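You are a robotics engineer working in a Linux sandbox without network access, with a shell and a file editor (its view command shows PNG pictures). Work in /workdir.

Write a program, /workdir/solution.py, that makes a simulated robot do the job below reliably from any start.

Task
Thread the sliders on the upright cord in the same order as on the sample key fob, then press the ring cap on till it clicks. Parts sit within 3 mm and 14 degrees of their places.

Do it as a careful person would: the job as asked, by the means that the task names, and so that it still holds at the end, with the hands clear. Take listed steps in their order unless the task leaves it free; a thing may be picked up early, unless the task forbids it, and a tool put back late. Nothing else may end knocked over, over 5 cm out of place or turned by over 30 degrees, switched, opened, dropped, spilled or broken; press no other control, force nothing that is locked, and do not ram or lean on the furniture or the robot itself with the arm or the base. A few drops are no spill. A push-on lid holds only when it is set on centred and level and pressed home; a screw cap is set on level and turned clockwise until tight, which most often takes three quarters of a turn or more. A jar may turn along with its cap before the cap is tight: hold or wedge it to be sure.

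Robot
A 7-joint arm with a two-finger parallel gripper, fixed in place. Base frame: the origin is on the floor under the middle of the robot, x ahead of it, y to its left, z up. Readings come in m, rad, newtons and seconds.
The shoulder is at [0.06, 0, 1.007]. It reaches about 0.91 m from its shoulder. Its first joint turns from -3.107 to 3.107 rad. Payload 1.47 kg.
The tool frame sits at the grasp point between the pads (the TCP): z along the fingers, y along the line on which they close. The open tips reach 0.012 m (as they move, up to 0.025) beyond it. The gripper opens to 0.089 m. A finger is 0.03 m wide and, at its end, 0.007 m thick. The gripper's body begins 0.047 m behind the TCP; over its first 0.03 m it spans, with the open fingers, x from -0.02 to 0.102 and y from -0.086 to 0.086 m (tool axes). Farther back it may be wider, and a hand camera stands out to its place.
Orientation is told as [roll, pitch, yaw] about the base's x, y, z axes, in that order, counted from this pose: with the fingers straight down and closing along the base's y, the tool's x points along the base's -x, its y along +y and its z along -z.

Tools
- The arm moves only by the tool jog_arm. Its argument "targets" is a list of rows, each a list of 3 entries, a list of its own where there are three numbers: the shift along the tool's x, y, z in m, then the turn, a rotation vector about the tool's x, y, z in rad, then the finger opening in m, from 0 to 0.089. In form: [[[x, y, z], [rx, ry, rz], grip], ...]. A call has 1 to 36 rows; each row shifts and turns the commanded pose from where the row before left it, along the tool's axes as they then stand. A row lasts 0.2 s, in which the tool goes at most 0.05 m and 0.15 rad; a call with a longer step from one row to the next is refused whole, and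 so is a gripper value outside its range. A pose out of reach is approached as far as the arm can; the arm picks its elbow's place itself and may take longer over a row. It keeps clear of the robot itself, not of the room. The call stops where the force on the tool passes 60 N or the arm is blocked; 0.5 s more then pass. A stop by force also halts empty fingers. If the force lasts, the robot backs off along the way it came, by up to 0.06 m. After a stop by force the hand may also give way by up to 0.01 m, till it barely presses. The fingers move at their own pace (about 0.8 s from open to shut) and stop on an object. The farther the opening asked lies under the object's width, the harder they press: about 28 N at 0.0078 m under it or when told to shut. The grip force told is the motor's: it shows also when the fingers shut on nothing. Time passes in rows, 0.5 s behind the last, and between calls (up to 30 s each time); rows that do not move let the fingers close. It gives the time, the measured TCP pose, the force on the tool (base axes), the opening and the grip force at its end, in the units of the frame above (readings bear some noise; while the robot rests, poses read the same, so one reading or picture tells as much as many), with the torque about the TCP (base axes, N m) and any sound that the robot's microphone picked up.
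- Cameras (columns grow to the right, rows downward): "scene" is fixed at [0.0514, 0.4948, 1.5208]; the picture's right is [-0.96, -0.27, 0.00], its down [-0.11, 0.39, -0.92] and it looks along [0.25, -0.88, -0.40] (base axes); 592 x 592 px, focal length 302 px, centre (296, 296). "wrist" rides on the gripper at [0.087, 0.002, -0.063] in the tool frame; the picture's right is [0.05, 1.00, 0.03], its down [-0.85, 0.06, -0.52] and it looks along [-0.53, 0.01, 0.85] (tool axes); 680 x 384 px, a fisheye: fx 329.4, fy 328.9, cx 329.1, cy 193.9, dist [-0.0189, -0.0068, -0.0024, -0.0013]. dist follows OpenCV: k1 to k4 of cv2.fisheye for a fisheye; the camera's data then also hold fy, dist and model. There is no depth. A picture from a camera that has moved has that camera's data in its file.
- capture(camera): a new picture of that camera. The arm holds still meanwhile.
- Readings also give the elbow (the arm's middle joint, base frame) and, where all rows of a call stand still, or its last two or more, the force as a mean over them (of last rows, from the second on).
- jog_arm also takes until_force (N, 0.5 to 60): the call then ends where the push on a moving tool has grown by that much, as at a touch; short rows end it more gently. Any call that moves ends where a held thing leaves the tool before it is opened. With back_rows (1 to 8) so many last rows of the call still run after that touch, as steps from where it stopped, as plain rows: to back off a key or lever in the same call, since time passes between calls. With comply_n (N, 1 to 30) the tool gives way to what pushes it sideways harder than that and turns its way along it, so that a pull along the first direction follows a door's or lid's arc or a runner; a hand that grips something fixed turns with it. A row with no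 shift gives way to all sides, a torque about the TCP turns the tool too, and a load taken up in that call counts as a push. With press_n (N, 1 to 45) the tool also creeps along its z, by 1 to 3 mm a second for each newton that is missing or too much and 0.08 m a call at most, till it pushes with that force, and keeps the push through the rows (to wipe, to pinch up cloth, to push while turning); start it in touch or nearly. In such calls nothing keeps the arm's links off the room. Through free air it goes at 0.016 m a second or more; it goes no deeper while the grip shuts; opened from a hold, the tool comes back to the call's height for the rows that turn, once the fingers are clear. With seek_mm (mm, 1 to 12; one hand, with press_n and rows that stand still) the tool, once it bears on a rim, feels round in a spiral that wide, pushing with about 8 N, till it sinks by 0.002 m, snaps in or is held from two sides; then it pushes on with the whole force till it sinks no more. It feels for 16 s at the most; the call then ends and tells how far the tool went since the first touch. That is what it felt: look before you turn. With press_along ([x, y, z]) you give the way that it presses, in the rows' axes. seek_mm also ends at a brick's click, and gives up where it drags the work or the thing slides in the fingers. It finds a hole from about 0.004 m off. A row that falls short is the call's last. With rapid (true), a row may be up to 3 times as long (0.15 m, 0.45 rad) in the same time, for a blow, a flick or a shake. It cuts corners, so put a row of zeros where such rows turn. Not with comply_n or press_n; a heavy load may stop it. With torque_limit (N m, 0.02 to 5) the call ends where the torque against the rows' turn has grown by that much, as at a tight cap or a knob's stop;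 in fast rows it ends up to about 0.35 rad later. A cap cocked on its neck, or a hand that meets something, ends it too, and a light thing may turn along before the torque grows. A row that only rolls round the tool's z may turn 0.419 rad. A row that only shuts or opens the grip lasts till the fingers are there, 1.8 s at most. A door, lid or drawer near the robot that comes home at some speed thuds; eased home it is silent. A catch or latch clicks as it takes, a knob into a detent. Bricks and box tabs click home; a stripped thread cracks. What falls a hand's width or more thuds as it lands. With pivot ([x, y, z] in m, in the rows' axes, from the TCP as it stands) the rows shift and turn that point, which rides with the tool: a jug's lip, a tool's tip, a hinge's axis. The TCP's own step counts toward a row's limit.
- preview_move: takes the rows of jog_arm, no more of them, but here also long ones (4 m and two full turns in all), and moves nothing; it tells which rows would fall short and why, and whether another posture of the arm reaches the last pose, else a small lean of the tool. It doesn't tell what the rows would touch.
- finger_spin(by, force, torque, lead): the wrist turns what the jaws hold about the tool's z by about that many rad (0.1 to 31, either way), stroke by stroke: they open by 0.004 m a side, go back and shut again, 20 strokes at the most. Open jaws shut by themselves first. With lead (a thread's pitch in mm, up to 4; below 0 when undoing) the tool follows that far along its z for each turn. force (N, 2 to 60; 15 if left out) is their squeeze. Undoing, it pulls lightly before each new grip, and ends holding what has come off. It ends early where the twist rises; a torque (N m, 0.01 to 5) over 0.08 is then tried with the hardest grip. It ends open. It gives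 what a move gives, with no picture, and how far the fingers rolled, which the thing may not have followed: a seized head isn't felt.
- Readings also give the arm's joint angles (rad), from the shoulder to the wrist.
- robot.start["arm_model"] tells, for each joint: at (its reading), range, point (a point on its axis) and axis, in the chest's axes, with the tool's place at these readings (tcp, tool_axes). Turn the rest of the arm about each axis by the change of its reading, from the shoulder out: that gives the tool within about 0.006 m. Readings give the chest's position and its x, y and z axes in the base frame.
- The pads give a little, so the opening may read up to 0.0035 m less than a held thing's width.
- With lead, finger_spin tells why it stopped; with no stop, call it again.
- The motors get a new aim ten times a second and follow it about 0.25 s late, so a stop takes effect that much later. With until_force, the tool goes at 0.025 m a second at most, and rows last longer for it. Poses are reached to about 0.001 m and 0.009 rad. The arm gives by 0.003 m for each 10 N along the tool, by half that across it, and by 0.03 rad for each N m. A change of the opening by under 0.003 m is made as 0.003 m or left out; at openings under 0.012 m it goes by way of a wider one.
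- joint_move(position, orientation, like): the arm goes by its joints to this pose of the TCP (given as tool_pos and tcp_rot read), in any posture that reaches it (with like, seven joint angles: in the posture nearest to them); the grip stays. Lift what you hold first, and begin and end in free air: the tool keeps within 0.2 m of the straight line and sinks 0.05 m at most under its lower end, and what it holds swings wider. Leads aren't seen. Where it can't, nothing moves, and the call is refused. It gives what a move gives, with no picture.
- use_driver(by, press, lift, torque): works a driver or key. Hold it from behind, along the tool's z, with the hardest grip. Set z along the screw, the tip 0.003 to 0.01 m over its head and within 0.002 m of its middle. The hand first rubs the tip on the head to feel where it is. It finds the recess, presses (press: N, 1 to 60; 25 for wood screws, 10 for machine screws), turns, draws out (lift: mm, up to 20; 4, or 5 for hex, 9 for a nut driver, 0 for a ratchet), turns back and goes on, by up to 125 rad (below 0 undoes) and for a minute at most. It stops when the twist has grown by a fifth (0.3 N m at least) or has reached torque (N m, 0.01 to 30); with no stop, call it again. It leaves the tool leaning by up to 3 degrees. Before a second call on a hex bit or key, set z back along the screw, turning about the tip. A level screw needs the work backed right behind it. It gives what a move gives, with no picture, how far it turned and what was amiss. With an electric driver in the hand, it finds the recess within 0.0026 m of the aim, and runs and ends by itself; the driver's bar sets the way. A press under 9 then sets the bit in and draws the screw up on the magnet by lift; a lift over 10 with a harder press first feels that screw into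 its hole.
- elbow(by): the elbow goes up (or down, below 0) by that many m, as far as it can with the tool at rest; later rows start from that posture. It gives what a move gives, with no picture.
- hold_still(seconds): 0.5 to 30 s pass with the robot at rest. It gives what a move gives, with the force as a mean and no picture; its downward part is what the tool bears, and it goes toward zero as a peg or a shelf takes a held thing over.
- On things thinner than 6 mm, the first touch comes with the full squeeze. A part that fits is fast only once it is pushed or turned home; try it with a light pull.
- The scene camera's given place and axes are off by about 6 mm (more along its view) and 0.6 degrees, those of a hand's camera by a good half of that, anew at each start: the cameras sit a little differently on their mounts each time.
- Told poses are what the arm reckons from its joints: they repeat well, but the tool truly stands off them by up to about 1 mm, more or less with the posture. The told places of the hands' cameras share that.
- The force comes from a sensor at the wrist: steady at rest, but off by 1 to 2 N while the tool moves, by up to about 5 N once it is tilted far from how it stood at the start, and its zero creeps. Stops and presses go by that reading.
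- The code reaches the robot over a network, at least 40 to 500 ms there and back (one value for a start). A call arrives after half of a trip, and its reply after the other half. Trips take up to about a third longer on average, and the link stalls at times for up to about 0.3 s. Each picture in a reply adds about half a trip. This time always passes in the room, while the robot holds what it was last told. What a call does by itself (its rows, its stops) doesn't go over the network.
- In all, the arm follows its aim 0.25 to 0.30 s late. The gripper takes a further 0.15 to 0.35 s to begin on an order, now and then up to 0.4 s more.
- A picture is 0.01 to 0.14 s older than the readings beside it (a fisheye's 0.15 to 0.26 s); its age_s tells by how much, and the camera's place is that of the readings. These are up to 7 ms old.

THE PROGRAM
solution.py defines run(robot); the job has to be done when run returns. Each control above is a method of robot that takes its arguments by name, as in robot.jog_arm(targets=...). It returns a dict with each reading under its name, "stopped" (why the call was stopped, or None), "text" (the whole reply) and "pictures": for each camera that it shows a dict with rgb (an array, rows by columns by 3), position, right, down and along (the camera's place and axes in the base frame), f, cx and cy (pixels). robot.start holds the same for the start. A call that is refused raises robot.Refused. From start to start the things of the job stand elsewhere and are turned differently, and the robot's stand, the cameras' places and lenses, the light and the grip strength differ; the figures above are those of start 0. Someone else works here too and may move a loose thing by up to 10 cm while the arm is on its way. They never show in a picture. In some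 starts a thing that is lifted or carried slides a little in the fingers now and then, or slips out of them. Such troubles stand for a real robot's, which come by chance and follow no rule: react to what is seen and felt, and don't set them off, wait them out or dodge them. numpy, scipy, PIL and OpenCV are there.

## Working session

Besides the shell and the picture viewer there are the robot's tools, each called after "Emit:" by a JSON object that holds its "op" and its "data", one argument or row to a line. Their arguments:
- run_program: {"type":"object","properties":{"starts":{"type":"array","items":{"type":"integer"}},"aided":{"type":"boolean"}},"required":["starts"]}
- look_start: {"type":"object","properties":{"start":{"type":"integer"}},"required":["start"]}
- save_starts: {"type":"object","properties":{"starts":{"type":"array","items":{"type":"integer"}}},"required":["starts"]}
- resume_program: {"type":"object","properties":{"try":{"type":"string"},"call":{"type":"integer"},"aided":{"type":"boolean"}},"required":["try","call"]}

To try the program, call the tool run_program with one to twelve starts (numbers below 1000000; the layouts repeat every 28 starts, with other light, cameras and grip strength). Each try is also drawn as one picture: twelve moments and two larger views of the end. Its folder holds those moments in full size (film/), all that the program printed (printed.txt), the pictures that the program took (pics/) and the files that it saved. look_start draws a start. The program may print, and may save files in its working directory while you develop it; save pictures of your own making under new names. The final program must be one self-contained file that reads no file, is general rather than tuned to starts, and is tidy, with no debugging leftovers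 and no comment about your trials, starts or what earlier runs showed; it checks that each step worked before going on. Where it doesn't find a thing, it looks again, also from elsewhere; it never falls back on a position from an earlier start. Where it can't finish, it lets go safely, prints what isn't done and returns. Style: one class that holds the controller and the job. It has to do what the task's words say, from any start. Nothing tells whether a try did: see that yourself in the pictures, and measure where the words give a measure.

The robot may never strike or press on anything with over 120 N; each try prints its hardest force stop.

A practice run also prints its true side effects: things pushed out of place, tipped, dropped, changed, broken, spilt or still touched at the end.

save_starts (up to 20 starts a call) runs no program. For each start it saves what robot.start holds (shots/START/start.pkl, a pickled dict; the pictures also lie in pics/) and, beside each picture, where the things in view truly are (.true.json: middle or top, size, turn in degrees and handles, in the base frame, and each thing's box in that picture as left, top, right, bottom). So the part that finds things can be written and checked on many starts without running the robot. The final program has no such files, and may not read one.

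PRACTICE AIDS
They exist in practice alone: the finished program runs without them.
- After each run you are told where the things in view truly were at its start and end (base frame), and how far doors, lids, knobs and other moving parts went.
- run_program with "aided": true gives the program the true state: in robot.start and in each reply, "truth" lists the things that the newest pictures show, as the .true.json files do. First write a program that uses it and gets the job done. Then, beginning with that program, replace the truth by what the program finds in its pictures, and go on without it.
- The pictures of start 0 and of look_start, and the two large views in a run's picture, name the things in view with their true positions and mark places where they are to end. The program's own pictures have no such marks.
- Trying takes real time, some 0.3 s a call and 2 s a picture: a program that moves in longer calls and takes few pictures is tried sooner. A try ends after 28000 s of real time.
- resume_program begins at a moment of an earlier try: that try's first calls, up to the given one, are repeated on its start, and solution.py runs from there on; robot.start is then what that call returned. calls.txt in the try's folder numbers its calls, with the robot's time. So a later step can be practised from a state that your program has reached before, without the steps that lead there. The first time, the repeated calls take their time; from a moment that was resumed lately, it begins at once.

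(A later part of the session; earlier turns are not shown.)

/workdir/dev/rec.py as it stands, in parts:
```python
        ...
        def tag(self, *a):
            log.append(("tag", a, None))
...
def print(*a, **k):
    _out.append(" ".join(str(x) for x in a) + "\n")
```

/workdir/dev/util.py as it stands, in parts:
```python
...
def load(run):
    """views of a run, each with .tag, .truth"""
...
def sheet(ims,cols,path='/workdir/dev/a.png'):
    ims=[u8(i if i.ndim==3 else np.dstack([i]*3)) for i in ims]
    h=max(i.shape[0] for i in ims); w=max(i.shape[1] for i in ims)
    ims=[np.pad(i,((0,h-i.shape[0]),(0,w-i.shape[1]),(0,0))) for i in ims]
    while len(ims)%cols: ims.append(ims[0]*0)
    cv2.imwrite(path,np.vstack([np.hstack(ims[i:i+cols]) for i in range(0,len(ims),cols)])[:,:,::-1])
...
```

View /workdir/dev/a.png

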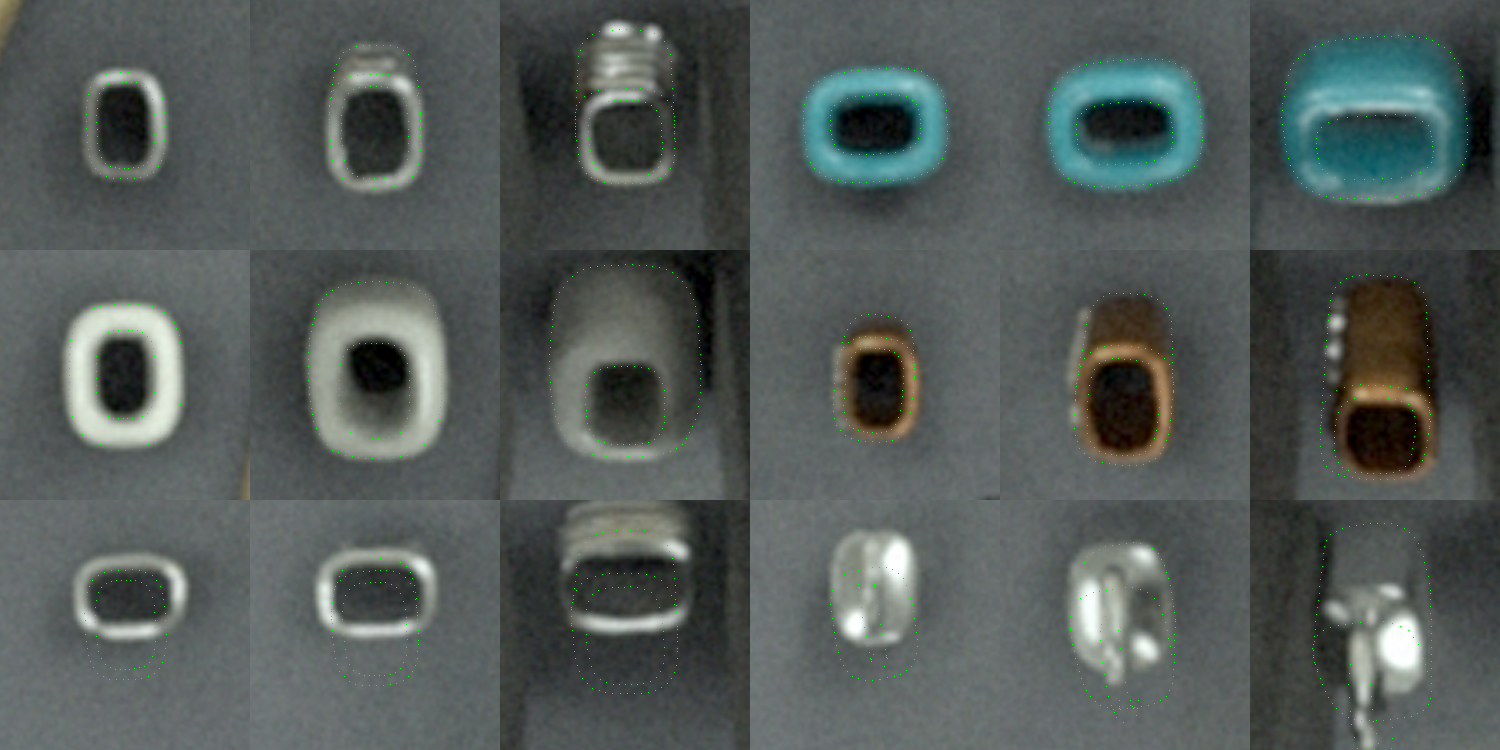

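```bash
cd /workdir && ls && wc -l src/*.py dev/*.py /tmp/job.py && cat src/a_geom.py src/b_bench.py
```

```text
dev
pics
runs
shots
solution.py
src
start0
  160 src/a_geom.py
   58 src/b_bench.py
  130 src/c_cord.py
  121 src/d_parts.py
   59 src/f_arm.py
  109 src/g_ctrl.py
   32 dev/base.py
   12 dev/mont.py
   30 dev/rec.py
   35 dev/util.py
   62 /tmp/job.py
  808 total
"""Threads sliders onto an upright cord in the sample's order and presses the ring cap on."""
from types import SimpleNamespace as Record

import cv2
import numpy as np
from scipy import ndimage
from scipy.optimize import least_squares
from scipy.spatial.transform import Rotation

MM = 0.001
UP = np.array([0.0, 0.0, 1.0])
FINGERS_DOWN = np.diag([-1.0, 1.0, -1.0])


# ---------------------------------------------------------------- geometry

def turn(vector):
    return cv2.Rodrigues(np.array(vector, float))[0]


def turn_of(matrix):
    return Rotation.from_matrix(matrix).as_rotvec()


def heading(yaw):
    return np.array([np.cos(yaw), np.sin(yaw), 0.0])


def bearing(vector):
    return float(np.arctan2(vector[1], vector[0]))


def wrap(angle, period=2 * np.pi):
    return (angle + period / 2) % period - period / 2


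def unit(vectors):
    return vectors / np.maximum(np.linalg.norm(vectors, axis=-1, keepdims=True), 1e-12)


def level_gap(a, b):
    return float(np.hypot(a[0] - b[0], a[1] - b[1]))


def at_height(point, z):
    return np.array([point[0], point[1], z])


def tool_axes(yaw, lean=0.0):
    """Tool axes with the camera facing along yaw; lean swings the fingers that way."""
    return turn(UP * yaw) @ turn([0, -lean, 0]) @ FINGERS_DOWN


# ---------------------------------------------------------------- camera

def make_view(picture):
    axes = np.array([picture["right"], picture["down"], picture["along"]], float).T
    axes = Rotation.from_matrix(axes).as_matrix()
    place = np.array(picture["position"], float)
    return Record(rgb=np.asarray(picture["rgb"])[..., :3].astype(np.float32),
                  pos=place, axes=axes, told_pos=place, told_axes=axes,
                  focal=np.array([picture["f"], picture.get("fy", picture["f"])]),
                  centre=np.array([picture["cx"], picture["cy"]]),
                  dist=np.array(picture["dist"], float))


def remount(view, error):
    """Corrects a view's pose by the mount error (shift and turn, in camera axes)."""
    view.pos = view.told_pos + view.told_axes @ error[:3]
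    view.axes = view.told_axes @ turn(error[3:])
    return view


def lens_gain(view, angle):
    return np.polyval([*view.dist[::-1], 1.0], np.minimum(angle, 1.3) ** 2)


def project(view, points):
    local = (np.asarray(points) - view.pos) @ view.axes
    off_axis = np.maximum(np.hypot(local[..., 0], local[..., 1]), 1e-12)
    angle = np.arctan2(off_axis, local[..., 2])
    radius = angle * lens_gain(view, angle)
    return local[..., :2] * (radius / off_axis)[..., None] * view.focal + view.centre


def colours(view, pixels, image=None):
    pixels = np.asarray(pixels, np.float32)
    grid = pixels if pixels.ndim == 3 else pixels.reshape(1, -1, 2)
    image = view.rgb if image is None else image
    found = cv2.remap(image, grid, None, cv2.INTER_LINEAR, borderMode=cv2.BORDER_REPLICATE)
    return found.reshape(pixels.shape[:-1] + image.shape[2:])


def in_picture(view, pixels, margin=1):
    size = np.array(view.rgb.shape[1::-1])
    inside = ((pixels >= margin) & (pixels <= size - 1 - margin)).all(-1)
    return inside & (np.linalg.norm((pixels - view.centre) / view.focal, axis=-1) < 0.97)


def level_grid(centre, half, step):
    """Points of a level square; columns run along x, rows along y."""
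    ticks = np.arange(-half, half + step / 2, step)
    x, y = np.meshgrid(ticks, ticks)
    return np.stack([x, y, 0 * x], -1) + centre


def upright_grid(view, foot, half, height, step):
    """Points of an upright sheet through foot that faces the camera; rows run upward."""
    across = unit(np.cross(UP, foot - view.pos))
    side, rise = np.meshgrid(np.arange(-half, half + step / 2, step), np.arange(0, height, step))
    return foot + side[..., None] * across + rise[..., None] * UP


def unwarp(view, grid):
    pixels = project(view, grid)
    return colours(view, pixels), in_picture(view, pixels)


def bench_white(view):
    """The colour of the white bench top in this view."""
    pixels = view.rgb[::4, ::4].reshape(-1, 3)
    light = pixels.mean(1)
    return np.median(pixels[light > 0.8 * np.percentile(light, 97)], axis=0)


def disc(radius):
    return cv2.getStructuringElement(cv2.MORPH_ELLIPSE, (2 * radius + 1, 2 * radius + 1))


def opened(mask, radius):
    return cv2.morphologyEx(mask.astype(np.uint8), cv2.MORPH_OPEN, disc(radius)) > 0


def closed(mask, radius):
    return cv2.morphologyEx(mask.astype(np.uint8), cv2.MORPH_CLOSE, disc(radius)) > 0


def grown(mask, radius):
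    return cv2.dilate(mask.astype(np.uint8), disc(radius)) > 0


def blobs(mask, least):
    count, labels, stats, _ = cv2.connectedComponentsWithStats(mask.astype(np.uint8))
    return [labels == i for i in range(1, count) if stats[i, cv2.CC_STAT_AREA] >= least]


def hull_mask(mask):
    hull = cv2.convexHull(cv2.findNonZero(mask.astype(np.uint8)))
    return cv2.fillConvexPoly(np.zeros(mask.shape, np.uint8), hull, 1) > 0


def oblong(mask, grid):
    """The smallest rectangle round a blob of a level grid; yaw is that of its long side."""
    step = grid[0, 1, 0] - grid[0, 0, 0]
    (x, y), (a, b), degrees = cv2.minAreaRect(cv2.findNonZero(mask.astype(np.uint8)))
    return Record(pos=grid[0, 0] + np.array([x, y, 0]) * step,
                  size=(np.array([max(a, b), min(a, b)]) + 1) * step,
                  yaw=np.radians(degrees) + (np.pi / 2 if b > a else 0),
                  fill=mask.sum() / ((a + 1) * (b + 1)))


# ---------------------------------------------------------------- the bench and its fixtures

def bench_height(first, second, heights):
    """The height of the level plane on which two views agree best, and how well they do."""
    middle = (first.pos + second.pos) / 2
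    scores = []
    for z in heights:
        drop = middle[2] - z
        grid = level_grid(at_height(middle, z), 1.2 * drop, drop / 150)
        (a, seen_a), (b, seen_b) = unwarp(first, grid), unwarp(second, grid)
        seen = ~grown(~(seen_a & seen_b), 6)
        a, b = (cv2.GaussianBlur(p.mean(2), (0, 0), 1) - cv2.GaussianBlur(p.mean(2), (0, 0), 4)
                for p in (a, b))
        scores.append(unit(a[seen]) @ unit(b[seen]))
    return float(heights[np.argmax(scores)]), max(scores)


def find_fixtures(view, z, half=0.7, step=0.002):
    """Felt trays with wooden rims, bare grey blocks and wooden blocks at about height z."""
    grid = level_grid(at_height(view.pos, z), half, step)
    image, seen = unwarp(view, grid)
    image = cv2.GaussianBlur(image, (0, 0), 0.7) / bench_white(view)
    light = image.mean(2)
    warmth = (image[..., 0] - image[..., 2]) / (light + 0.05)
    wood = seen & (warmth > 0.25) & (light > 0.2) & (image[..., 1] > image[..., 2])
    grey = seen & (warmth < 0.12) & (warmth > -0.38) & (light > 0.2) & (light < 0.66)
    dark = ~seen | (light < 0.2)
    cells = lambda length: max(1, round(length / step))
    found = []
    for blob in blobs(opened(grey, cells(0.006)), 0.003 / step ** 2):
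        hull = hull_mask(blob)
        thing = oblong(hull, grid)
        if thing.fill < 0.8 or blob.sum() < 0.7 * hull.sum() or thing.size[0] > 0.27:
            continue
        border = grown(hull, cells(0.006)) & ~grown(hull, cells(0.002))
        rimmed = grown(wood, cells(0.006))[border].mean()
        thing.whole = grown(opened(dark, cells(0.004)), cells(0.004))[border].mean() < 0.15
        if rimmed > 0.55 and thing.size[1] > 0.07:
            thing.kind = "tray"
        elif rimmed < 0.55 and 0.07 < thing.size[0] < 0.15 and 0.05 < thing.size[1] < 0.12:
            thing.kind = "stand"
        else:
            continue
        found.append(thing)
    for blob in blobs(closed(opened(wood, cells(0.006)), cells(0.012)), 0.0012 / step ** 2):
        near = wood & grown(blob, cells(0.03))
        parts = [b for b in blobs(closed(near, 1), 1) if (b & blob).any()]
        hull = hull_mask(np.any(parts, axis=0))
        thing = oblong(hull, grid)
        if 0.055 < thing.size[0] < 0.14 and 0.035 < thing.size[1] < 0.11 and thing.fill > 0.7:
            border = grown(hull, cells(0.006)) & ~hull
            thing.kind, thing.whole = "sample", dark[border].mean() < 0.1
            found.append(thing)
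    for thing in found:
        thing.slant = level_gap(thing.pos, view.pos) / (view.pos[2] - z)
    return found
```

```bash
cd /workdir && cat src/c_cord.py src/d_parts.py
```

```text
# ---------------------------------------------------------------- outlines, and the cord

CORD_HEIGHT = 0.122
CORD_SECTION = np.array([10.0, 6.0]) * MM


def loop(length, width, z, power=3.3, count=32):
    """A rounded oblong in the part's frame: x along its length, z along its hole."""
    angles = (np.arange(count) + 0.5) * 2 * np.pi / count
    circle = np.stack([np.cos(angles), np.sin(angles)], -1)
    radius = (np.abs(circle) ** power).sum(1, keepdims=True) ** (-1 / power)
    return np.c_[circle * radius * [length / 2, width / 2], np.full(count, z)]


def cord_solid(length):
    """The cord's end, with its origin in the middle of the tip."""
    return np.vstack([loop(*CORD_SECTION * 0.78, 0), loop(*CORD_SECTION, -1.5 * MM),
                      loop(*CORD_SECTION, -length)])


def placed(thing, points):
    return thing.pos + thing.scale * points @ thing.axes.T


def nudged(thing, shift=(0, 0, 0), swing=(0, 0, 0), growth=0.0):
    return Record(**{**vars(thing), "pos": thing.pos + shift, "axes": turn(swing) @ thing.axes,
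                     "scale": thing.scale + growth})


def outline(view, thing, solid, spacing=2.0):
    """Points (thing's frame) along a convex solid's outline, and their outward picture normals."""
    rays = placed(thing, solid) - view.pos
    sight = unit(rays.mean(0))
    right = unit(np.cross(view.axes[:, 1], sight))
    flat = rays @ np.array([right, np.cross(sight, right)]).T / (rays @ sight)[:, None] * view.focal
    order = cv2.convexHull(flat.astype(np.float32), returnPoints=False)[:, 0]
    order = np.r_[order, order[0]]
    arc = np.r_[0, np.cumsum(np.linalg.norm(np.diff(flat[order], axis=0), axis=1))]
    marks = np.arange(0, arc[-1], spacing)
    before, points, after = (np.stack([np.interp((marks + d) % arc[-1], arc, c)
                                       for c in solid[order].T], -1) for d in (-1, 0, 1))
    tangent = unit(project(view, placed(thing, after)) - project(view, placed(thing, before)))
    return points, np.c_[tangent[:, 1], -tangent[:, 0]]


def cord_outline(view, cord, length):
    points, normals = outline(view, cord, cord_solid(length + MM), 1.0)
    keep = (points[:, 2] > -length) & ((points[:, 2] > -0.008) | (np.arange(len(points)) % 3 == 0))
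    return points[keep], normals[keep]


def spot_cord(view, cord, length, radius):
    """The pixel at which the cord's tip shows near its expected place, and a 0..1 certainty."""
    points, normals = cord_outline(view, cord, length)
    pixels = project(view, placed(cord, points))
    light = cv2.GaussianBlur(view.rgb.mean(2), (0, 0), 0.8) / bench_white(view).mean()
    size = (2 * radius + 1,) * 2
    votes = []
    for pixel, normal in zip(pixels, normals):
        core, inside, outside = (cv2.getRectSubPix(light, size, tuple(pixel + d * normal))
                                 for d in (-4.0, -1.8, 1.8))
        inside = np.maximum(core, inside)
        votes.append(np.clip((outside - inside) / (outside + inside + 0.05) / 0.25, 0, 1)
                     * np.clip((0.42 - core) / 0.14, 0, 1))
    votes, end = np.array(votes), points[:, 2] > -0.002
    score = (votes[end].mean(0) + votes.mean(0)) / 2
    _, best, _, where = cv2.minMaxLoc(cv2.GaussianBlur(score, (0, 0), 0.7))
    return project(view, cord.pos) + where - radius, best


def cord_edges(view, cord, length, search):
    """Outline points of the cord with the normals and pixels of the dark edges found at them."""
    points, normals = cord_outline(view, cord, length)
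    pixels = project(view, placed(cord, points))
    steps = np.arange(-search - 2, search + 2.01, 0.1)
    light = colours(view, pixels[:, None] + steps[:, None] * normals[:, None]).mean(2)
    rise = ndimage.gaussian_filter1d(light, 6, axis=1, order=1) * 10
    contrast = rise / (light + 10)
    peak = (rise > np.roll(rise, 1, 1)) & (rise >= np.roll(rise, -1, 1)) & (np.abs(steps) <= search)
    best = np.argmax(contrast * peak, axis=1)
    good = ((contrast * peak).max(1) > 0.1) & in_picture(view, pixels, 4)
    return points[good], normals[good], (pixels + steps[best, None] * normals)[good]


def edge_misses(view, thing, edges):
    points, normals, pixels = edges
    return ((project(view, placed(thing, points)) - pixels) * normals).sum(1)


def fit_cord(views, cord, length, leeway, mount_error, calibrate=False, radius=40):
    """Fits the cord, and with calibrate also the camera's mount, to the views that show it.

    leeway: how far the cord's place (3), turn (3) and scale may differ from those given.
    Returns the cord and the mount error; the cord is None if it wasn't found.
    """
    spots = [(view, *spot_cord(view, cord, length, radius)) for view in views]
    spots = [(view, pixel) for view, pixel, certainty in spots if certainty > 0.5]
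    if 2 * len(spots) <= len(views):
        return None, mount_error
    views = [view for view, _ in spots]
    spread = np.r_[leeway, np.repeat([0.004, 0.008], 3) * calibrate, 0.2]

    def apply(x):
        x = x * spread
        for view in views:
            remount(view, mount_error + x[7:13])
        return nudged(cord, x[:3], x[3:6], x[6]), x[13]

    def tip_misses(x):
        trial = apply(x)[0]
        return np.concatenate([project(view, trial.pos) - pixel for view, pixel in spots] + [x / 2])

    def outline_misses(x):
        trial, halo = apply(x)
        return np.concatenate([edge_misses(v, trial, e) + halo for v, e in zip(views, edges)] + [x / 2])

    x = least_squares(tip_misses, np.zeros(14), loss="soft_l1", max_nfev=40).x
    for search in (3.5, 2.0, 1.5):
        trial = apply(x)[0]
        edges = [cord_edges(view, trial, length, search) for view in views]
        fit = least_squares(outline_misses, x, loss="soft_l1", f_scale=0.3, max_nfev=12)
        x = fit.x
    found = apply(x)[0]
    found.halo = x[13] * spread[13]  #DBG
    found.miss = np.median(np.abs(fit.fun[:-14])) if len(fit.fun) > 14 else np.inf
    agree = [spot_cord(view, found, length, 1)[1] > 0.45 for view in views]
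    sound = found.miss < 0.5 and np.mean(agree) > 0.7
    return found if sound else None, mount_error + (x * spread)[7:13]


# ---------------------------------------------------------------- sliders and cap

CERAMICS = ("teal", "blue", "red", "white")
SIZES = {"silver": np.array([14.6, 10.6, 10.3]) * MM,
         "copper": np.array([14.6, 10.6, 16.5]) * MM,
         "cap": np.array([14.6, 10.6, 15.0]) * MM,
         **{kind: np.array([19.2, 15.2, 12.4]) * MM for kind in CERAMICS}}
HOLE = np.array([11.8, 7.8]) * MM
CAP_HEIGHT = 25.2 * MM
RING_RADIUS, RING_WIRE = 4.9 * MM, 1.0 * MM


def part_solid(kind):
    """A part's body, with its origin in the middle of its foot."""
    length, width, height = SIZES[kind]
    if kind not in CERAMICS:
        return np.vstack([loop(length, width, z) for z in (0.3 * MM, height - 0.3 * MM)])
    return np.vstack([loop(length - inset, width - inset, z)
                      for inset, rise in np.array([[4.0, 0.0], [1.4, 0.8], [0.0, 3.0]]) * MM
                      for z in (rise, height - rise)])


def curve_normals(view, thing, points):
    """Outward picture normals of a closed convex curve."""
    pixels = project(view, placed(thing, points))
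    tangent = unit(np.roll(pixels, -1, 0) - np.roll(pixels, 1, 0))
    normals = np.c_[tangent[:, 1], -tangent[:, 0]]
    return normals * np.sign((normals * (pixels - pixels.mean(0))).sum())


def part_contours(view, part):
    """Edge points of a part, their normals, and which of them border its dark hole."""
    length, width, height = SIZES[part.kind]
    sight = unit(view.pos - part.pos) @ part.axes
    contours = [(*outline(view, part, part_solid(part.kind)), False)]
    face = height if sight[2] > 0 else 0.0
    if abs(sight[2]) > 0.3:
        if part.kind != "cap" or sight[2] < 0:
            rim = loop(*HOLE, face, count=40)
            contours.append((rim, curve_normals(view, part, rim), True))
        if part.kind not in CERAMICS and abs(sight[2]) < 0.997:
            rim = loop(length, width, abs(face - 0.3 * MM), count=48)
            near = rim[:, :2] @ sight[:2] > 0
            contours.append((rim[near], curve_normals(view, part, rim)[near], False))
    if part.kind == "cap":
        angles = np.linspace(-0.3, np.pi + 0.3, 16)
        spoke = np.c_[np.cos(angles), 0 * angles, np.sin(angles)]
        wire = (CAP_HEIGHT - RING_WIRE - RING_RADIUS) * UP + RING_RADIUS * spoke
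        side = unit(np.cross(np.cross(spoke, [0, 1, 0]), sight)) * RING_WIRE
        for edge in (wire + side, wire - side):
            normals = unit(project(view, placed(part, edge)) - project(view, placed(part, wire)))
            contours.append((edge, normals, False))
    return (np.vstack([c[0] for c in contours]), np.vstack([c[1] for c in contours]),
            np.concatenate([np.full(len(c[0]), c[2]) for c in contours]))


def edge_strength(inside, outside, hole):
    """0..1 for the colour step across an edge; a hole has to be darker than its rim."""
    step = np.sqrt(((outside - inside) ** 2).mean(-1)) / ((outside + inside).mean(-1) / 4 + 40)
    step = np.where(hole & ((outside - inside).sum(-1) < 0), 0, step)
    return step / (step + 0.35)


def spot_part(view, part, yaws, radius):
    """Tries turns about the upright and level shifts; gives the best match with its score."""
    middle = placed(part, UP * SIZES[part.kind][2] / 2)
    smooth = cv2.GaussianBlur(view.rgb, (0, 0), 0.6)
    shifts = np.stack(np.meshgrid(*[np.arange(-radius, radius + 1)] * 2), -1).reshape(-1, 2)
    best = None
    for yaw in yaws:
        trial = nudged(part, middle + turn(yaw * UP) @ (part.pos - middle) - part.pos, yaw * UP)
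        points, normals, hole = part_contours(view, trial)
        pixels = project(view, placed(trial, points))[:, None] + shifts
        scores = edge_strength(colours(view, pixels - normals[:, None], smooth),
                               colours(view, pixels + normals[:, None], smooth), hole[:, None]).mean(0)
        if best is None or scores.max() > best.score:
            best, shift = trial, shifts[scores.argmax()]
            best.score = float(scores.max())
    gain = (project(view, middle + MM * np.eye(3)[:2]) - project(view, middle)).T / MM
    return nudged(best, np.r_[np.linalg.solve(gain, shift), 0])


def part_edges(view, part, search):
    """The edges found near a part's contours, and how strong each is."""
    points, normals, hole = part_contours(view, part)
    pixels = project(view, placed(part, points))
    steps = np.arange(-search, search + 0.01, 0.1)
    probes = pixels[:, None] + steps[:, None] * normals[:, None]
    smooth = cv2.GaussianBlur(view.rgb, (0, 0), 0.6)
    inside, outside = (colours(view, probes + d * normals[:, None], smooth) for d in (-0.7, 0.7))
    step = np.linalg.norm(outside - inside, axis=-1)
    peak = (step > np.roll(step, 1, 1)) & (step >= np.roll(step, -1, 1)) & (np.abs(steps) < search - 0.05)
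    strength = edge_strength(inside, outside, hole[:, None]) * peak
    best = np.argmax(strength * np.exp(-(steps / search) ** 2 / 2), axis=1)
    weights = strength[np.arange(len(best)), best] * in_picture(view, pixels, 3)
    return (points, normals, pixels + steps[best, None] * normals), weights


def fit_part(views, part, freedoms):
    """Refines a part's pose. Each row of freedoms is a likely change: shift (3) and turn (3)."""
    x = np.zeros(len(freedoms))
    apply = lambda x: nudged(part, (x @ freedoms)[:3], (x @ freedoms)[3:])

    def misses(x):
        trial = apply(x)
        return np.concatenate([edge_misses(view, trial, edges) * weights
                               for view, (edges, weights) in zip(views, found)] + [x / 3])

    for search in (3.0, 2.0, 1.5):
        found = [part_edges(view, apply(x), search) for view in views]
        x = least_squares(misses, x, loss="soft_l1", f_scale=0.2, max_nfev=8).x
    result = apply(x)
    result.scores = [float(part_edges(view, result, 1.0)[1].mean()) for view in views]
    result.score = min(result.scores)
    return result


def resting_freedoms(rise=0.0):
    return np.diag([0.002, 0.002, rise, 0, 0, 0.15])[[0, 1, 2, 5]]
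```

```bash
cd /workdir && cat src/f_arm.py src/g_ctrl.py dev/rec.py dev/util.py; cat /tmp/job.py
```

```text
# ---------------------------------------------------------------- the arm's model

def make_arm(start):
    """Joint axes and link lengths in the base frame."""
    model = start["arm_model"]
    origin, chest = np.array(start["chest position"]), np.array(start["chest axes"])
    points = origin + np.array(model["point"]) @ chest
    axes = unit(np.array(model["axis"]) @ chest)
    tcp = origin + np.array(model["tcp"]) @ chest
    return Record(at=np.array(model["at"]), limits=np.array(model["range"]), points=points,
                  axes=axes, tcp=tcp, tool=(np.array(model["tool_axes"]) @ chest).T,
                  shoulder=points[1],
                  span=np.linalg.norm(points[3] - points[1]) + np.linalg.norm(points[5] - points[3]),
                  hand=(tcp - points[5]) @ axes[6],
                  crank=np.linalg.norm(np.cross(tcp - points[5], axes[6])))


def spare_reach(arm, pos, axes):
    """How much farther the wrist could stretch at this tool pose."""
    local = (pos - arm.hand * axes[:, 2] - arm.shoulder) @ axes
    return arm.span - np.hypot(np.hypot(local[0], local[1]) - arm.crank, local[2])


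def forward(arm, joints):
    """Tool place, tool axes and Jacobian at these joint angles."""
    rot, shift, points, axes = np.eye(3), np.zeros(3), [], []
    for point, axis, angle in zip(arm.points, arm.axes, joints - arm.at):
        points.append(rot @ point + shift)
        axes.append(rot @ axis)
        rot = rot @ turn(axis * angle)
        shift = points[-1] - rot @ point
    pos = rot @ arm.tcp + shift
    return pos, rot @ arm.tool, np.hstack([np.cross(axes, pos - np.array(points)), axes]).T


def wrist_twist(arm, pos, axes):
    """About what the last joint reads at this pose when the elbow is up."""
    return wrap(bearing(pos - arm.hand * axes[:, 2] - arm.shoulder) - bearing(axes[:, 1]) - np.pi / 2)


def posture(arm, pos, axes):
    """Joint angles with the elbow up that reach this pose, or None."""
    azimuth = bearing(pos - arm.shoulder)
    twist = wrist_twist(arm, pos, axes)
    moving = [0, 1, 3, 4, 5, 6]
    for swivel in np.sign(twist) * np.array([0.0, 0.4, 0.8]):
        joints = np.array([azimuth - swivel / 2, 0.5, swivel, 1.4, 0.0, 1.3, twist])
        for _ in range(40):
            place, tool, jacobian = forward(arm, joints)
            miss = np.r_[pos - place, turn_of(axes @ tool.T)]
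            if np.abs(miss).max() < 1e-4:
                if (np.abs(joints - arm.limits.mean(1)) < np.ptp(arm.limits, axis=1) / 2 - 0.12).all():
                    return joints
                break
            change = np.linalg.lstsq(jacobian[:, moving], miss, rcond=None)[0]
            joints[moving] += change * min(1.0, 0.3 / np.abs(change).max())
    return None


# ---------------------------------------------------------------- controller and job

WIDE_OPEN = 0.089
REACH_MARGIN = 0.012


class FobThreader:
    def __init__(self, robot):
        self.robot = robot
        self.arm = make_arm(robot.start)
        self.note(robot.start)
        self.aim_pos, self.aim_axes = self.pos, self.axes
        self.grip = min(self.width, WIDE_OPEN)
        view = make_view(robot.start["pictures"]["wrist"])
        self.eye = (view.pos - self.pos) @ self.axes
        self.mount_error = np.zeros(6)
        self.safe_z = self.pos[2]
        self.views = []

    # ------------------------------------------------------------ moving and looking

    def note(self, reply):
        self.reply = reply
        self.pos = np.array(reply["tool_pos"])
        self.axes = Rotation.from_euler("xyz", reply["tcp_rot"]).as_matrix() @ FINGERS_DOWN
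        self.force = np.array(reply.get("mean force", reply["force"]))
        self.width = reply["gripper_width"]

    def follow(self, poses, grip=None, step=0.04, rest=0, **options):
        """Goes through the poses on straight lines; tells whether it did so without a stop."""
        self.grip = self.grip if grip is None else float(np.clip(grip, 0, WIDE_OPEN))
        rows = []
        for pos, axes in poses:
            shift, swing = pos - self.aim_pos, turn_of(self.aim_axes.T @ axes)
            count = max(1, int(np.ceil(max(np.linalg.norm(shift) / step, np.linalg.norm(swing) / 0.145))))
            rows += [[(shift @ self.aim_axes @ turn(swing * i / count) / count).tolist(),
                      (swing / count).tolist(), self.grip] for i in range(count)]
            self.aim_pos, self.aim_axes = pos, axes
        rows += [[[0, 0, 0], [0, 0, 0], self.grip]] * rest
        for first in range(0, len(rows), 36):
            self.note(self.robot.jog_arm(targets=rows[first:first + 36], **options))
            if self.reply["stopped"]:
                self.aim_pos, self.aim_axes = self.pos, self.axes
                return False
        return True

    def move(self, pos=None, axes=None, **options):
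        return self.follow([(self.aim_pos if pos is None else pos,
                             self.aim_axes if axes is None else axes)], **options)

    def within_reach(self, pos, axes):
        """The place itself, or the nearest one toward the robot that the arm reaches."""
        inward = heading(bearing(self.arm.shoulder - pos))
        for pull in np.arange(0, 0.5, 0.002):
            if spare_reach(self.arm, pos + pull * inward, axes) >= REACH_MARGIN:
                break
        return pos + pull * inward

    def overhead(self, pos, axes):
        return self.within_reach(at_height(pos, max(pos[2], self.safe_z)), axes)

    def rise(self):
        if self.aim_pos[2] < self.safe_z - MM:
            self.move(self.overhead(self.aim_pos, self.aim_axes))

    def travel(self, pos, axes, grip=None):
        """Goes to a pose over everything on the bench, turning the way that the wrist allows."""
        pos = self.within_reach(pos, axes)
        start, end = self.overhead(self.aim_pos, self.aim_axes), self.overhead(pos, axes)
        spin = bearing(axes[:, 1]) - bearing(self.aim_axes[:, 1])
        unwind = self.reply["joint angles"][6] - wrist_twist(self.arm, end, axes)
        unwind += bearing(end - self.arm.shoulder) - bearing(start - self.arm.shoulder)
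        spin = unwind + wrap(spin - unwind)
        tilt = turn_of(self.aim_axes.T @ turn(-spin * UP) @ axes)
        count = int(max(np.hypot(spin, np.linalg.norm(tilt)) / 0.13, np.linalg.norm(end - start) / 0.035))
        poses = []
        for share in np.linspace(0, 1, count + 2):
            between = turn(share * spin * UP) @ self.aim_axes @ turn(share * tilt)
            poses.append((self.within_reach(start + share * (end - start), between), between))
        if not self.follow(poses, grip):
            return False
        self.raise_elbow()
        return self.move(pos)

    def raise_elbow(self):
        joints = posture(self.arm, self.aim_pos, self.aim_axes)
        if joints is None or np.abs(joints - self.reply["joint angles"]).max() < 0.5:
            return
        angles = Rotation.from_matrix(self.aim_axes @ FINGERS_DOWN).as_euler("xyz")
        print("   raise elbow", self.reply["joint angles"], np.round(joints, 2))  #DBG
        try:
            self.note(self.robot.joint_move(position=self.aim_pos.tolist(),
                                            orientation=angles.tolist(), like=joints.tolist()))
        except self.robot.Refused:
            print("   refused")  #DBG
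            self.note(self.robot.elbow(by=0.1))

    def look(self):
        view = make_view(self.robot.capture(camera="wrist")["pictures"]["wrist"])
        view.tool_pos, view.tool_axes, view.width = self.pos, self.axes, self.width
        return remount(view, self.mount_error)

    def look_down(self, spot, height):
        """A picture from straight above a spot, with the fingers on its far side."""
        axes = tool_axes(bearing(self.arm.shoulder - spot), -0.35)
        self.travel(spot + height * UP - axes @ self.eye, axes)
        return self.look()



_run = run
def run(robot):
    import pickle, traceback, time
    log = [("start", {}, dict(robot.start))]
    class Rec:
        start = robot.start
        Refused = robot.Refused
        def tag(self, *a):
            log.append(("tag", a, None))
        def __getattr__(self, name):
            def call(**kw):
                try:
                    r = getattr(robot, name)(**kw)
                except robot.Refused as e:
                    log.append((name, kw, "REFUSED " + str(e))); raise
                log.append((name, kw, dict(r)))
                return r
            return call
    try:
        _run(Rec())
    except Exception:
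        traceback.print_exc(file=__import__("sys").stdout)
    finally:
        pickle.dump(log, open("log.pkl", "wb"))
        open("out.txt", "w").write("".join(_out))
_out = []
def print(*a, **k):
    _out.append(" ".join(str(x) for x in a) + "\n")
import pickle,glob,os,sys,time,re
def load_src(files=None):
    return ''.join(open(f).read() for f in (files or sorted(glob.glob('/workdir/src/*.py'))))
exec(load_src())
def load(run):
    """views of a run, each with .tag, .truth"""
    log=pickle.load(open(run+'/log.pkl','rb')); V=[]; tag=('start',); last=log[0][2]; n=0
    for name,kw,r in log:
        if name=='tag': tag=kw; continue
        if name!='start': n+=1
        if isinstance(r,str): continue
        if 'tool_pos' in r: last=r
        if 'wrist' in r.get('pictures',{}):
            v=make_view(r['pictures']['wrist']); v.tag=tag; v.truth=r.get('truth'); v.call=n
            v.tool_pos=np.array(last['tool_pos']); v.tool_axes=Rotation.from_euler('xyz',last['tcp_rot']).as_matrix()@FINGERS_DOWN; v.width=last['gripper_width']
            V.append(v)
    return V
def truth(V,name):
    return [t for v in V for t in (v.truth or []) if name in t['name']]
def u8(im): return np.ascontiguousarray(np.clip(im,0,255).astype(np.uint8))
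def sheet(ims,cols,path='/workdir/dev/a.png'):
    ims=[u8(i if i.ndim==3 else np.dstack([i]*3)) for i in ims]
    h=max(i.shape[0] for i in ims); w=max(i.shape[1] for i in ims)
    ims=[np.pad(i,((0,h-i.shape[0]),(0,w-i.shape[1]),(0,0))) for i in ims]
    while len(ims)%cols: ims.append(ims[0]*0)
    cv2.imwrite(path,np.vstack([np.hstack(ims[i:i+cols]) for i in range(0,len(ims),cols)])[:,:,::-1])
def crop(v,c,r,size=200,pts=(),text=None,gamma=1):
    k=size/(2*r); M=np.array([[k,0,size/2-k*c[0]],[0,k,size/2-k*c[1]]])
    im=u8(255*(np.clip(cv2.warpAffine(v.rgb,M,(size,size),flags=cv2.INTER_CUBIC),0,255)/255)**gamma)
    for P,col in zip(pts,[(0,255,0),(255,0,255),(255,255,0),(0,255,255)]):
        for p in np.reshape(P,(-1,2)):
            q=np.round(M@[p[0],p[1],1]).astype(int)
            if 0<=q[0]<size and 0<=q[1]<size: im[q[1],q[0]]=col
    if text: cv2.putText(im,text,(2,11),0,.38,(255,255,0),1)
    return im
    def st(self, s):
        r = self.reply
        print('  ', s, np.round(self.pos * 1e3, 1), np.round((self.pos - self.aim_pos) * 1e3, 1), self.force, r['gripper_width'], r['finger_force'], (r['stopped'] or '')[:40], {k: v for k, v in r.items() if k not in self.K and 'stopped' not in k})
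    def job(self):
        self.K = set(self.robot.start) | {"joints allow a turn about the tool's z of", 'mean force'}
        T = self.robot.start['truth']
        t = [t for t in T if 'upright' in t['name']][0]
        tip = at_height(t['centre'], t['foot_top_z'][1]); self.safe_z = tip[2] + 0.085
        yaw = np.radians(t['yaw'] - 90)
        self.robot.tag('cord')
        self.travel(tip + 0.085 * UP, tool_axes(yaw), grip=WIDE_OPEN); W = [self.look()]
        for dy, lean, off in [(0, -.5, (0, 0, .03)), (0, 0, (0, 0, .025)), (.8, 0, (0, 0, .025)), (np.pi / 2, 0, (0, 0, .025)), (np.pi / 2, 0, (.045, 0, .025)),
                              (0, 0, (.03, .05, .03)), (0, 0, (.03, -.05, .03)), (-.8, 0, (0, 0, .025)), (-np.pi / 2, 0, (0, 0, .025)), (-np.pi / 2, 0, (.045, 0, .025))]:
            axes = tool_axes(yaw + dy, lean)
            self.move(self.within_reach(tip + turn(UP * (yaw + dy)) @ np.array(off), axes), axes, rest=2); W.append(self.look())
        c, self.mount_error = fit_cord(W, Record(pos=tip, axes=turn(UP * (yaw + np.pi / 2)), scale=1.), .05, [.02] * 3 + [.02, .02, .1, .08], np.zeros(6), True, 60)
        self.robot.tag('cal', c, self.mount_error); print(c, self.mount_error)
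        yaw = bearing(c.axes[:, 0]) - np.pi / 2
        seat = 0.094 * c.scale
        for name, wide, lean, off in [('silver', 0, 0, (0, 0)), ('teal', 1, -.25, (0, 0)), ('white', 0, 0, (.001, 0)), ('copper', 0, 0, (0, 0)), ('red', 0, 0, (0, .001)), ('teal', 0, 0, (.002, 0)), ('silver', 1, -.25, (0, 0)), ('ring', 0, 0, (0, 0))]:
            t = [t for t in T if t['name'].startswith(name)][0]; T.remove(t)
            foot = at_height(t['centre'], t['foot_top_z'][0]); print(name, wide, lean, off, t['size'])
            y = np.radians(t['yaw']) + wide * np.pi / 2
            pref = bearing(tip - foot); y = pref + wrap(y - pref, np.pi)
            axes = tool_axes(y, lean); w = t['size'][1 - wide]
            x = -0.005 * (lean < 0)
            hold = np.array([x, 0, 0.025 + (0.0015 + (0.015 + x) * abs(np.sin(lean))) / np.cos(lean)])
            self.robot.tag('part', t, wide, lean)
            a0 = tool_axes(y, -.3)
            self.travel(foot + 0.16 * UP - a0 @ self.eye, a0, grip=w + 0.008); self.look()
            self.move(foot - axes @ hold + 0.035 * UP + 0.03 * heading(y), axes, rest=2); self.look()
            self.move(foot - axes @ hold + 0.03 * UP)
            self.move(foot - axes @ hold, until_force=5, step=.004); self.st('down'); self.look()
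            self.move(grip=0); self.st('shut'); self.look()
            hold = (foot - self.pos) @ self.axes * [1, 0, 1]
            self.move(self.aim_pos + 0.03 * UP); self.look()
            axes = tool_axes(yaw + (1 - wide) * np.pi / 2, lean)
            P = c.pos - axes @ hold + c.axes[:, :2] @ off
            self.travel(P + 0.01 * UP + 0.035 * heading(yaw + (1 - wide) * np.pi / 2), axes); v = self.look()
            c2, _ = fit_cord([v], c, .008, [.002, .002, .0001, 0, 0, 0, 0], self.mount_error, radius=10)
            print('   cord now', c2 and np.round((c2.pos - c.pos) * 1e3, 2))
            self.move(P + 0.01 * UP)
            self.move(P + 0.001 * UP, step=.003); self.st('over'); self.look()
            print('   off', np.round((self.pos + self.axes @ hold - c.pos) @ c.axes * 1e3, 2))
            ok = self.move(P - 0.005 * UP, step=.001, until_force=6); self.st('in'); self.look()
            if not ok and name != 'ring':
                self.move(P + 0.004 * UP); P = c.pos - axes @ hold; self.move(P + 0.004 * UP); self.st('again')
                ok = self.move(P - 0.005 * UP, step=.001, until_force=6); self.st('in')
            if name == 'ring':
                for i in range(10):
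                    self.move(self.aim_pos - 0.0015 * UP, step=.001); self.st('press'); self.look()
            else:
                self.move(P - min(0.05, seat - 0.003) * UP, step=.004, until_force=6); self.st('deep'); self.look()
            seat -= t['size'][2]
            self.move(grip=0.03); self.st('open')
            self.move(P + 0.01 * UP); self.look()
        axes = tool_axes(yaw + np.pi / 2, 0.5)
        self.travel(c.pos + 0.02 * UP - 0.03 * heading(yaw + np.pi / 2), axes, grip=WIDE_OPEN); self.look()


def run(robot):
    FobThreader(robot).job()
```

```bash
cd /workdir && ls runs runs/010_start5 | head -60 && cat > /tmp/v.py <<'E'
exec(open('/workdir/dev/util.py').read())
V=load('runs/008_start25')
print([(v.call,v.tag[0]) for v in V])
W=[v for v in V if v.tag[0] in('trays','sample','sample2')]
sheet([v.rgb for v in W[:6]],2)
E
rm -f dev/a.png; python3 /tmp/v.py
```

```text
runs:
002_start1
004_start14
006_start9
007_start22
007_start5
008_start15
008_start18
008_start25
008_start62
008_start8
009_start5
010_start5

runs/010_start5:
calls.txt
film
film.png
log.pkl
out.txt
pics
printed.txt
solution.py
[(0, 'start'), (5, 'start'), (9, 'start'), (11, 'stand'), (14, 'cord'), (16, 'cord'), (18, 'cord'), (20, 'cord'), (22, 'cord'), (24, 'cord'), (26, 'cord'), (28, 'cord'), (30, 'cord'), (32, 'cord'), (34, 'cord'), (38, 'trays'), (42, 'trays'), (45, 'sample'), (48, 'sample2'), (52, 'sample2')]
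```

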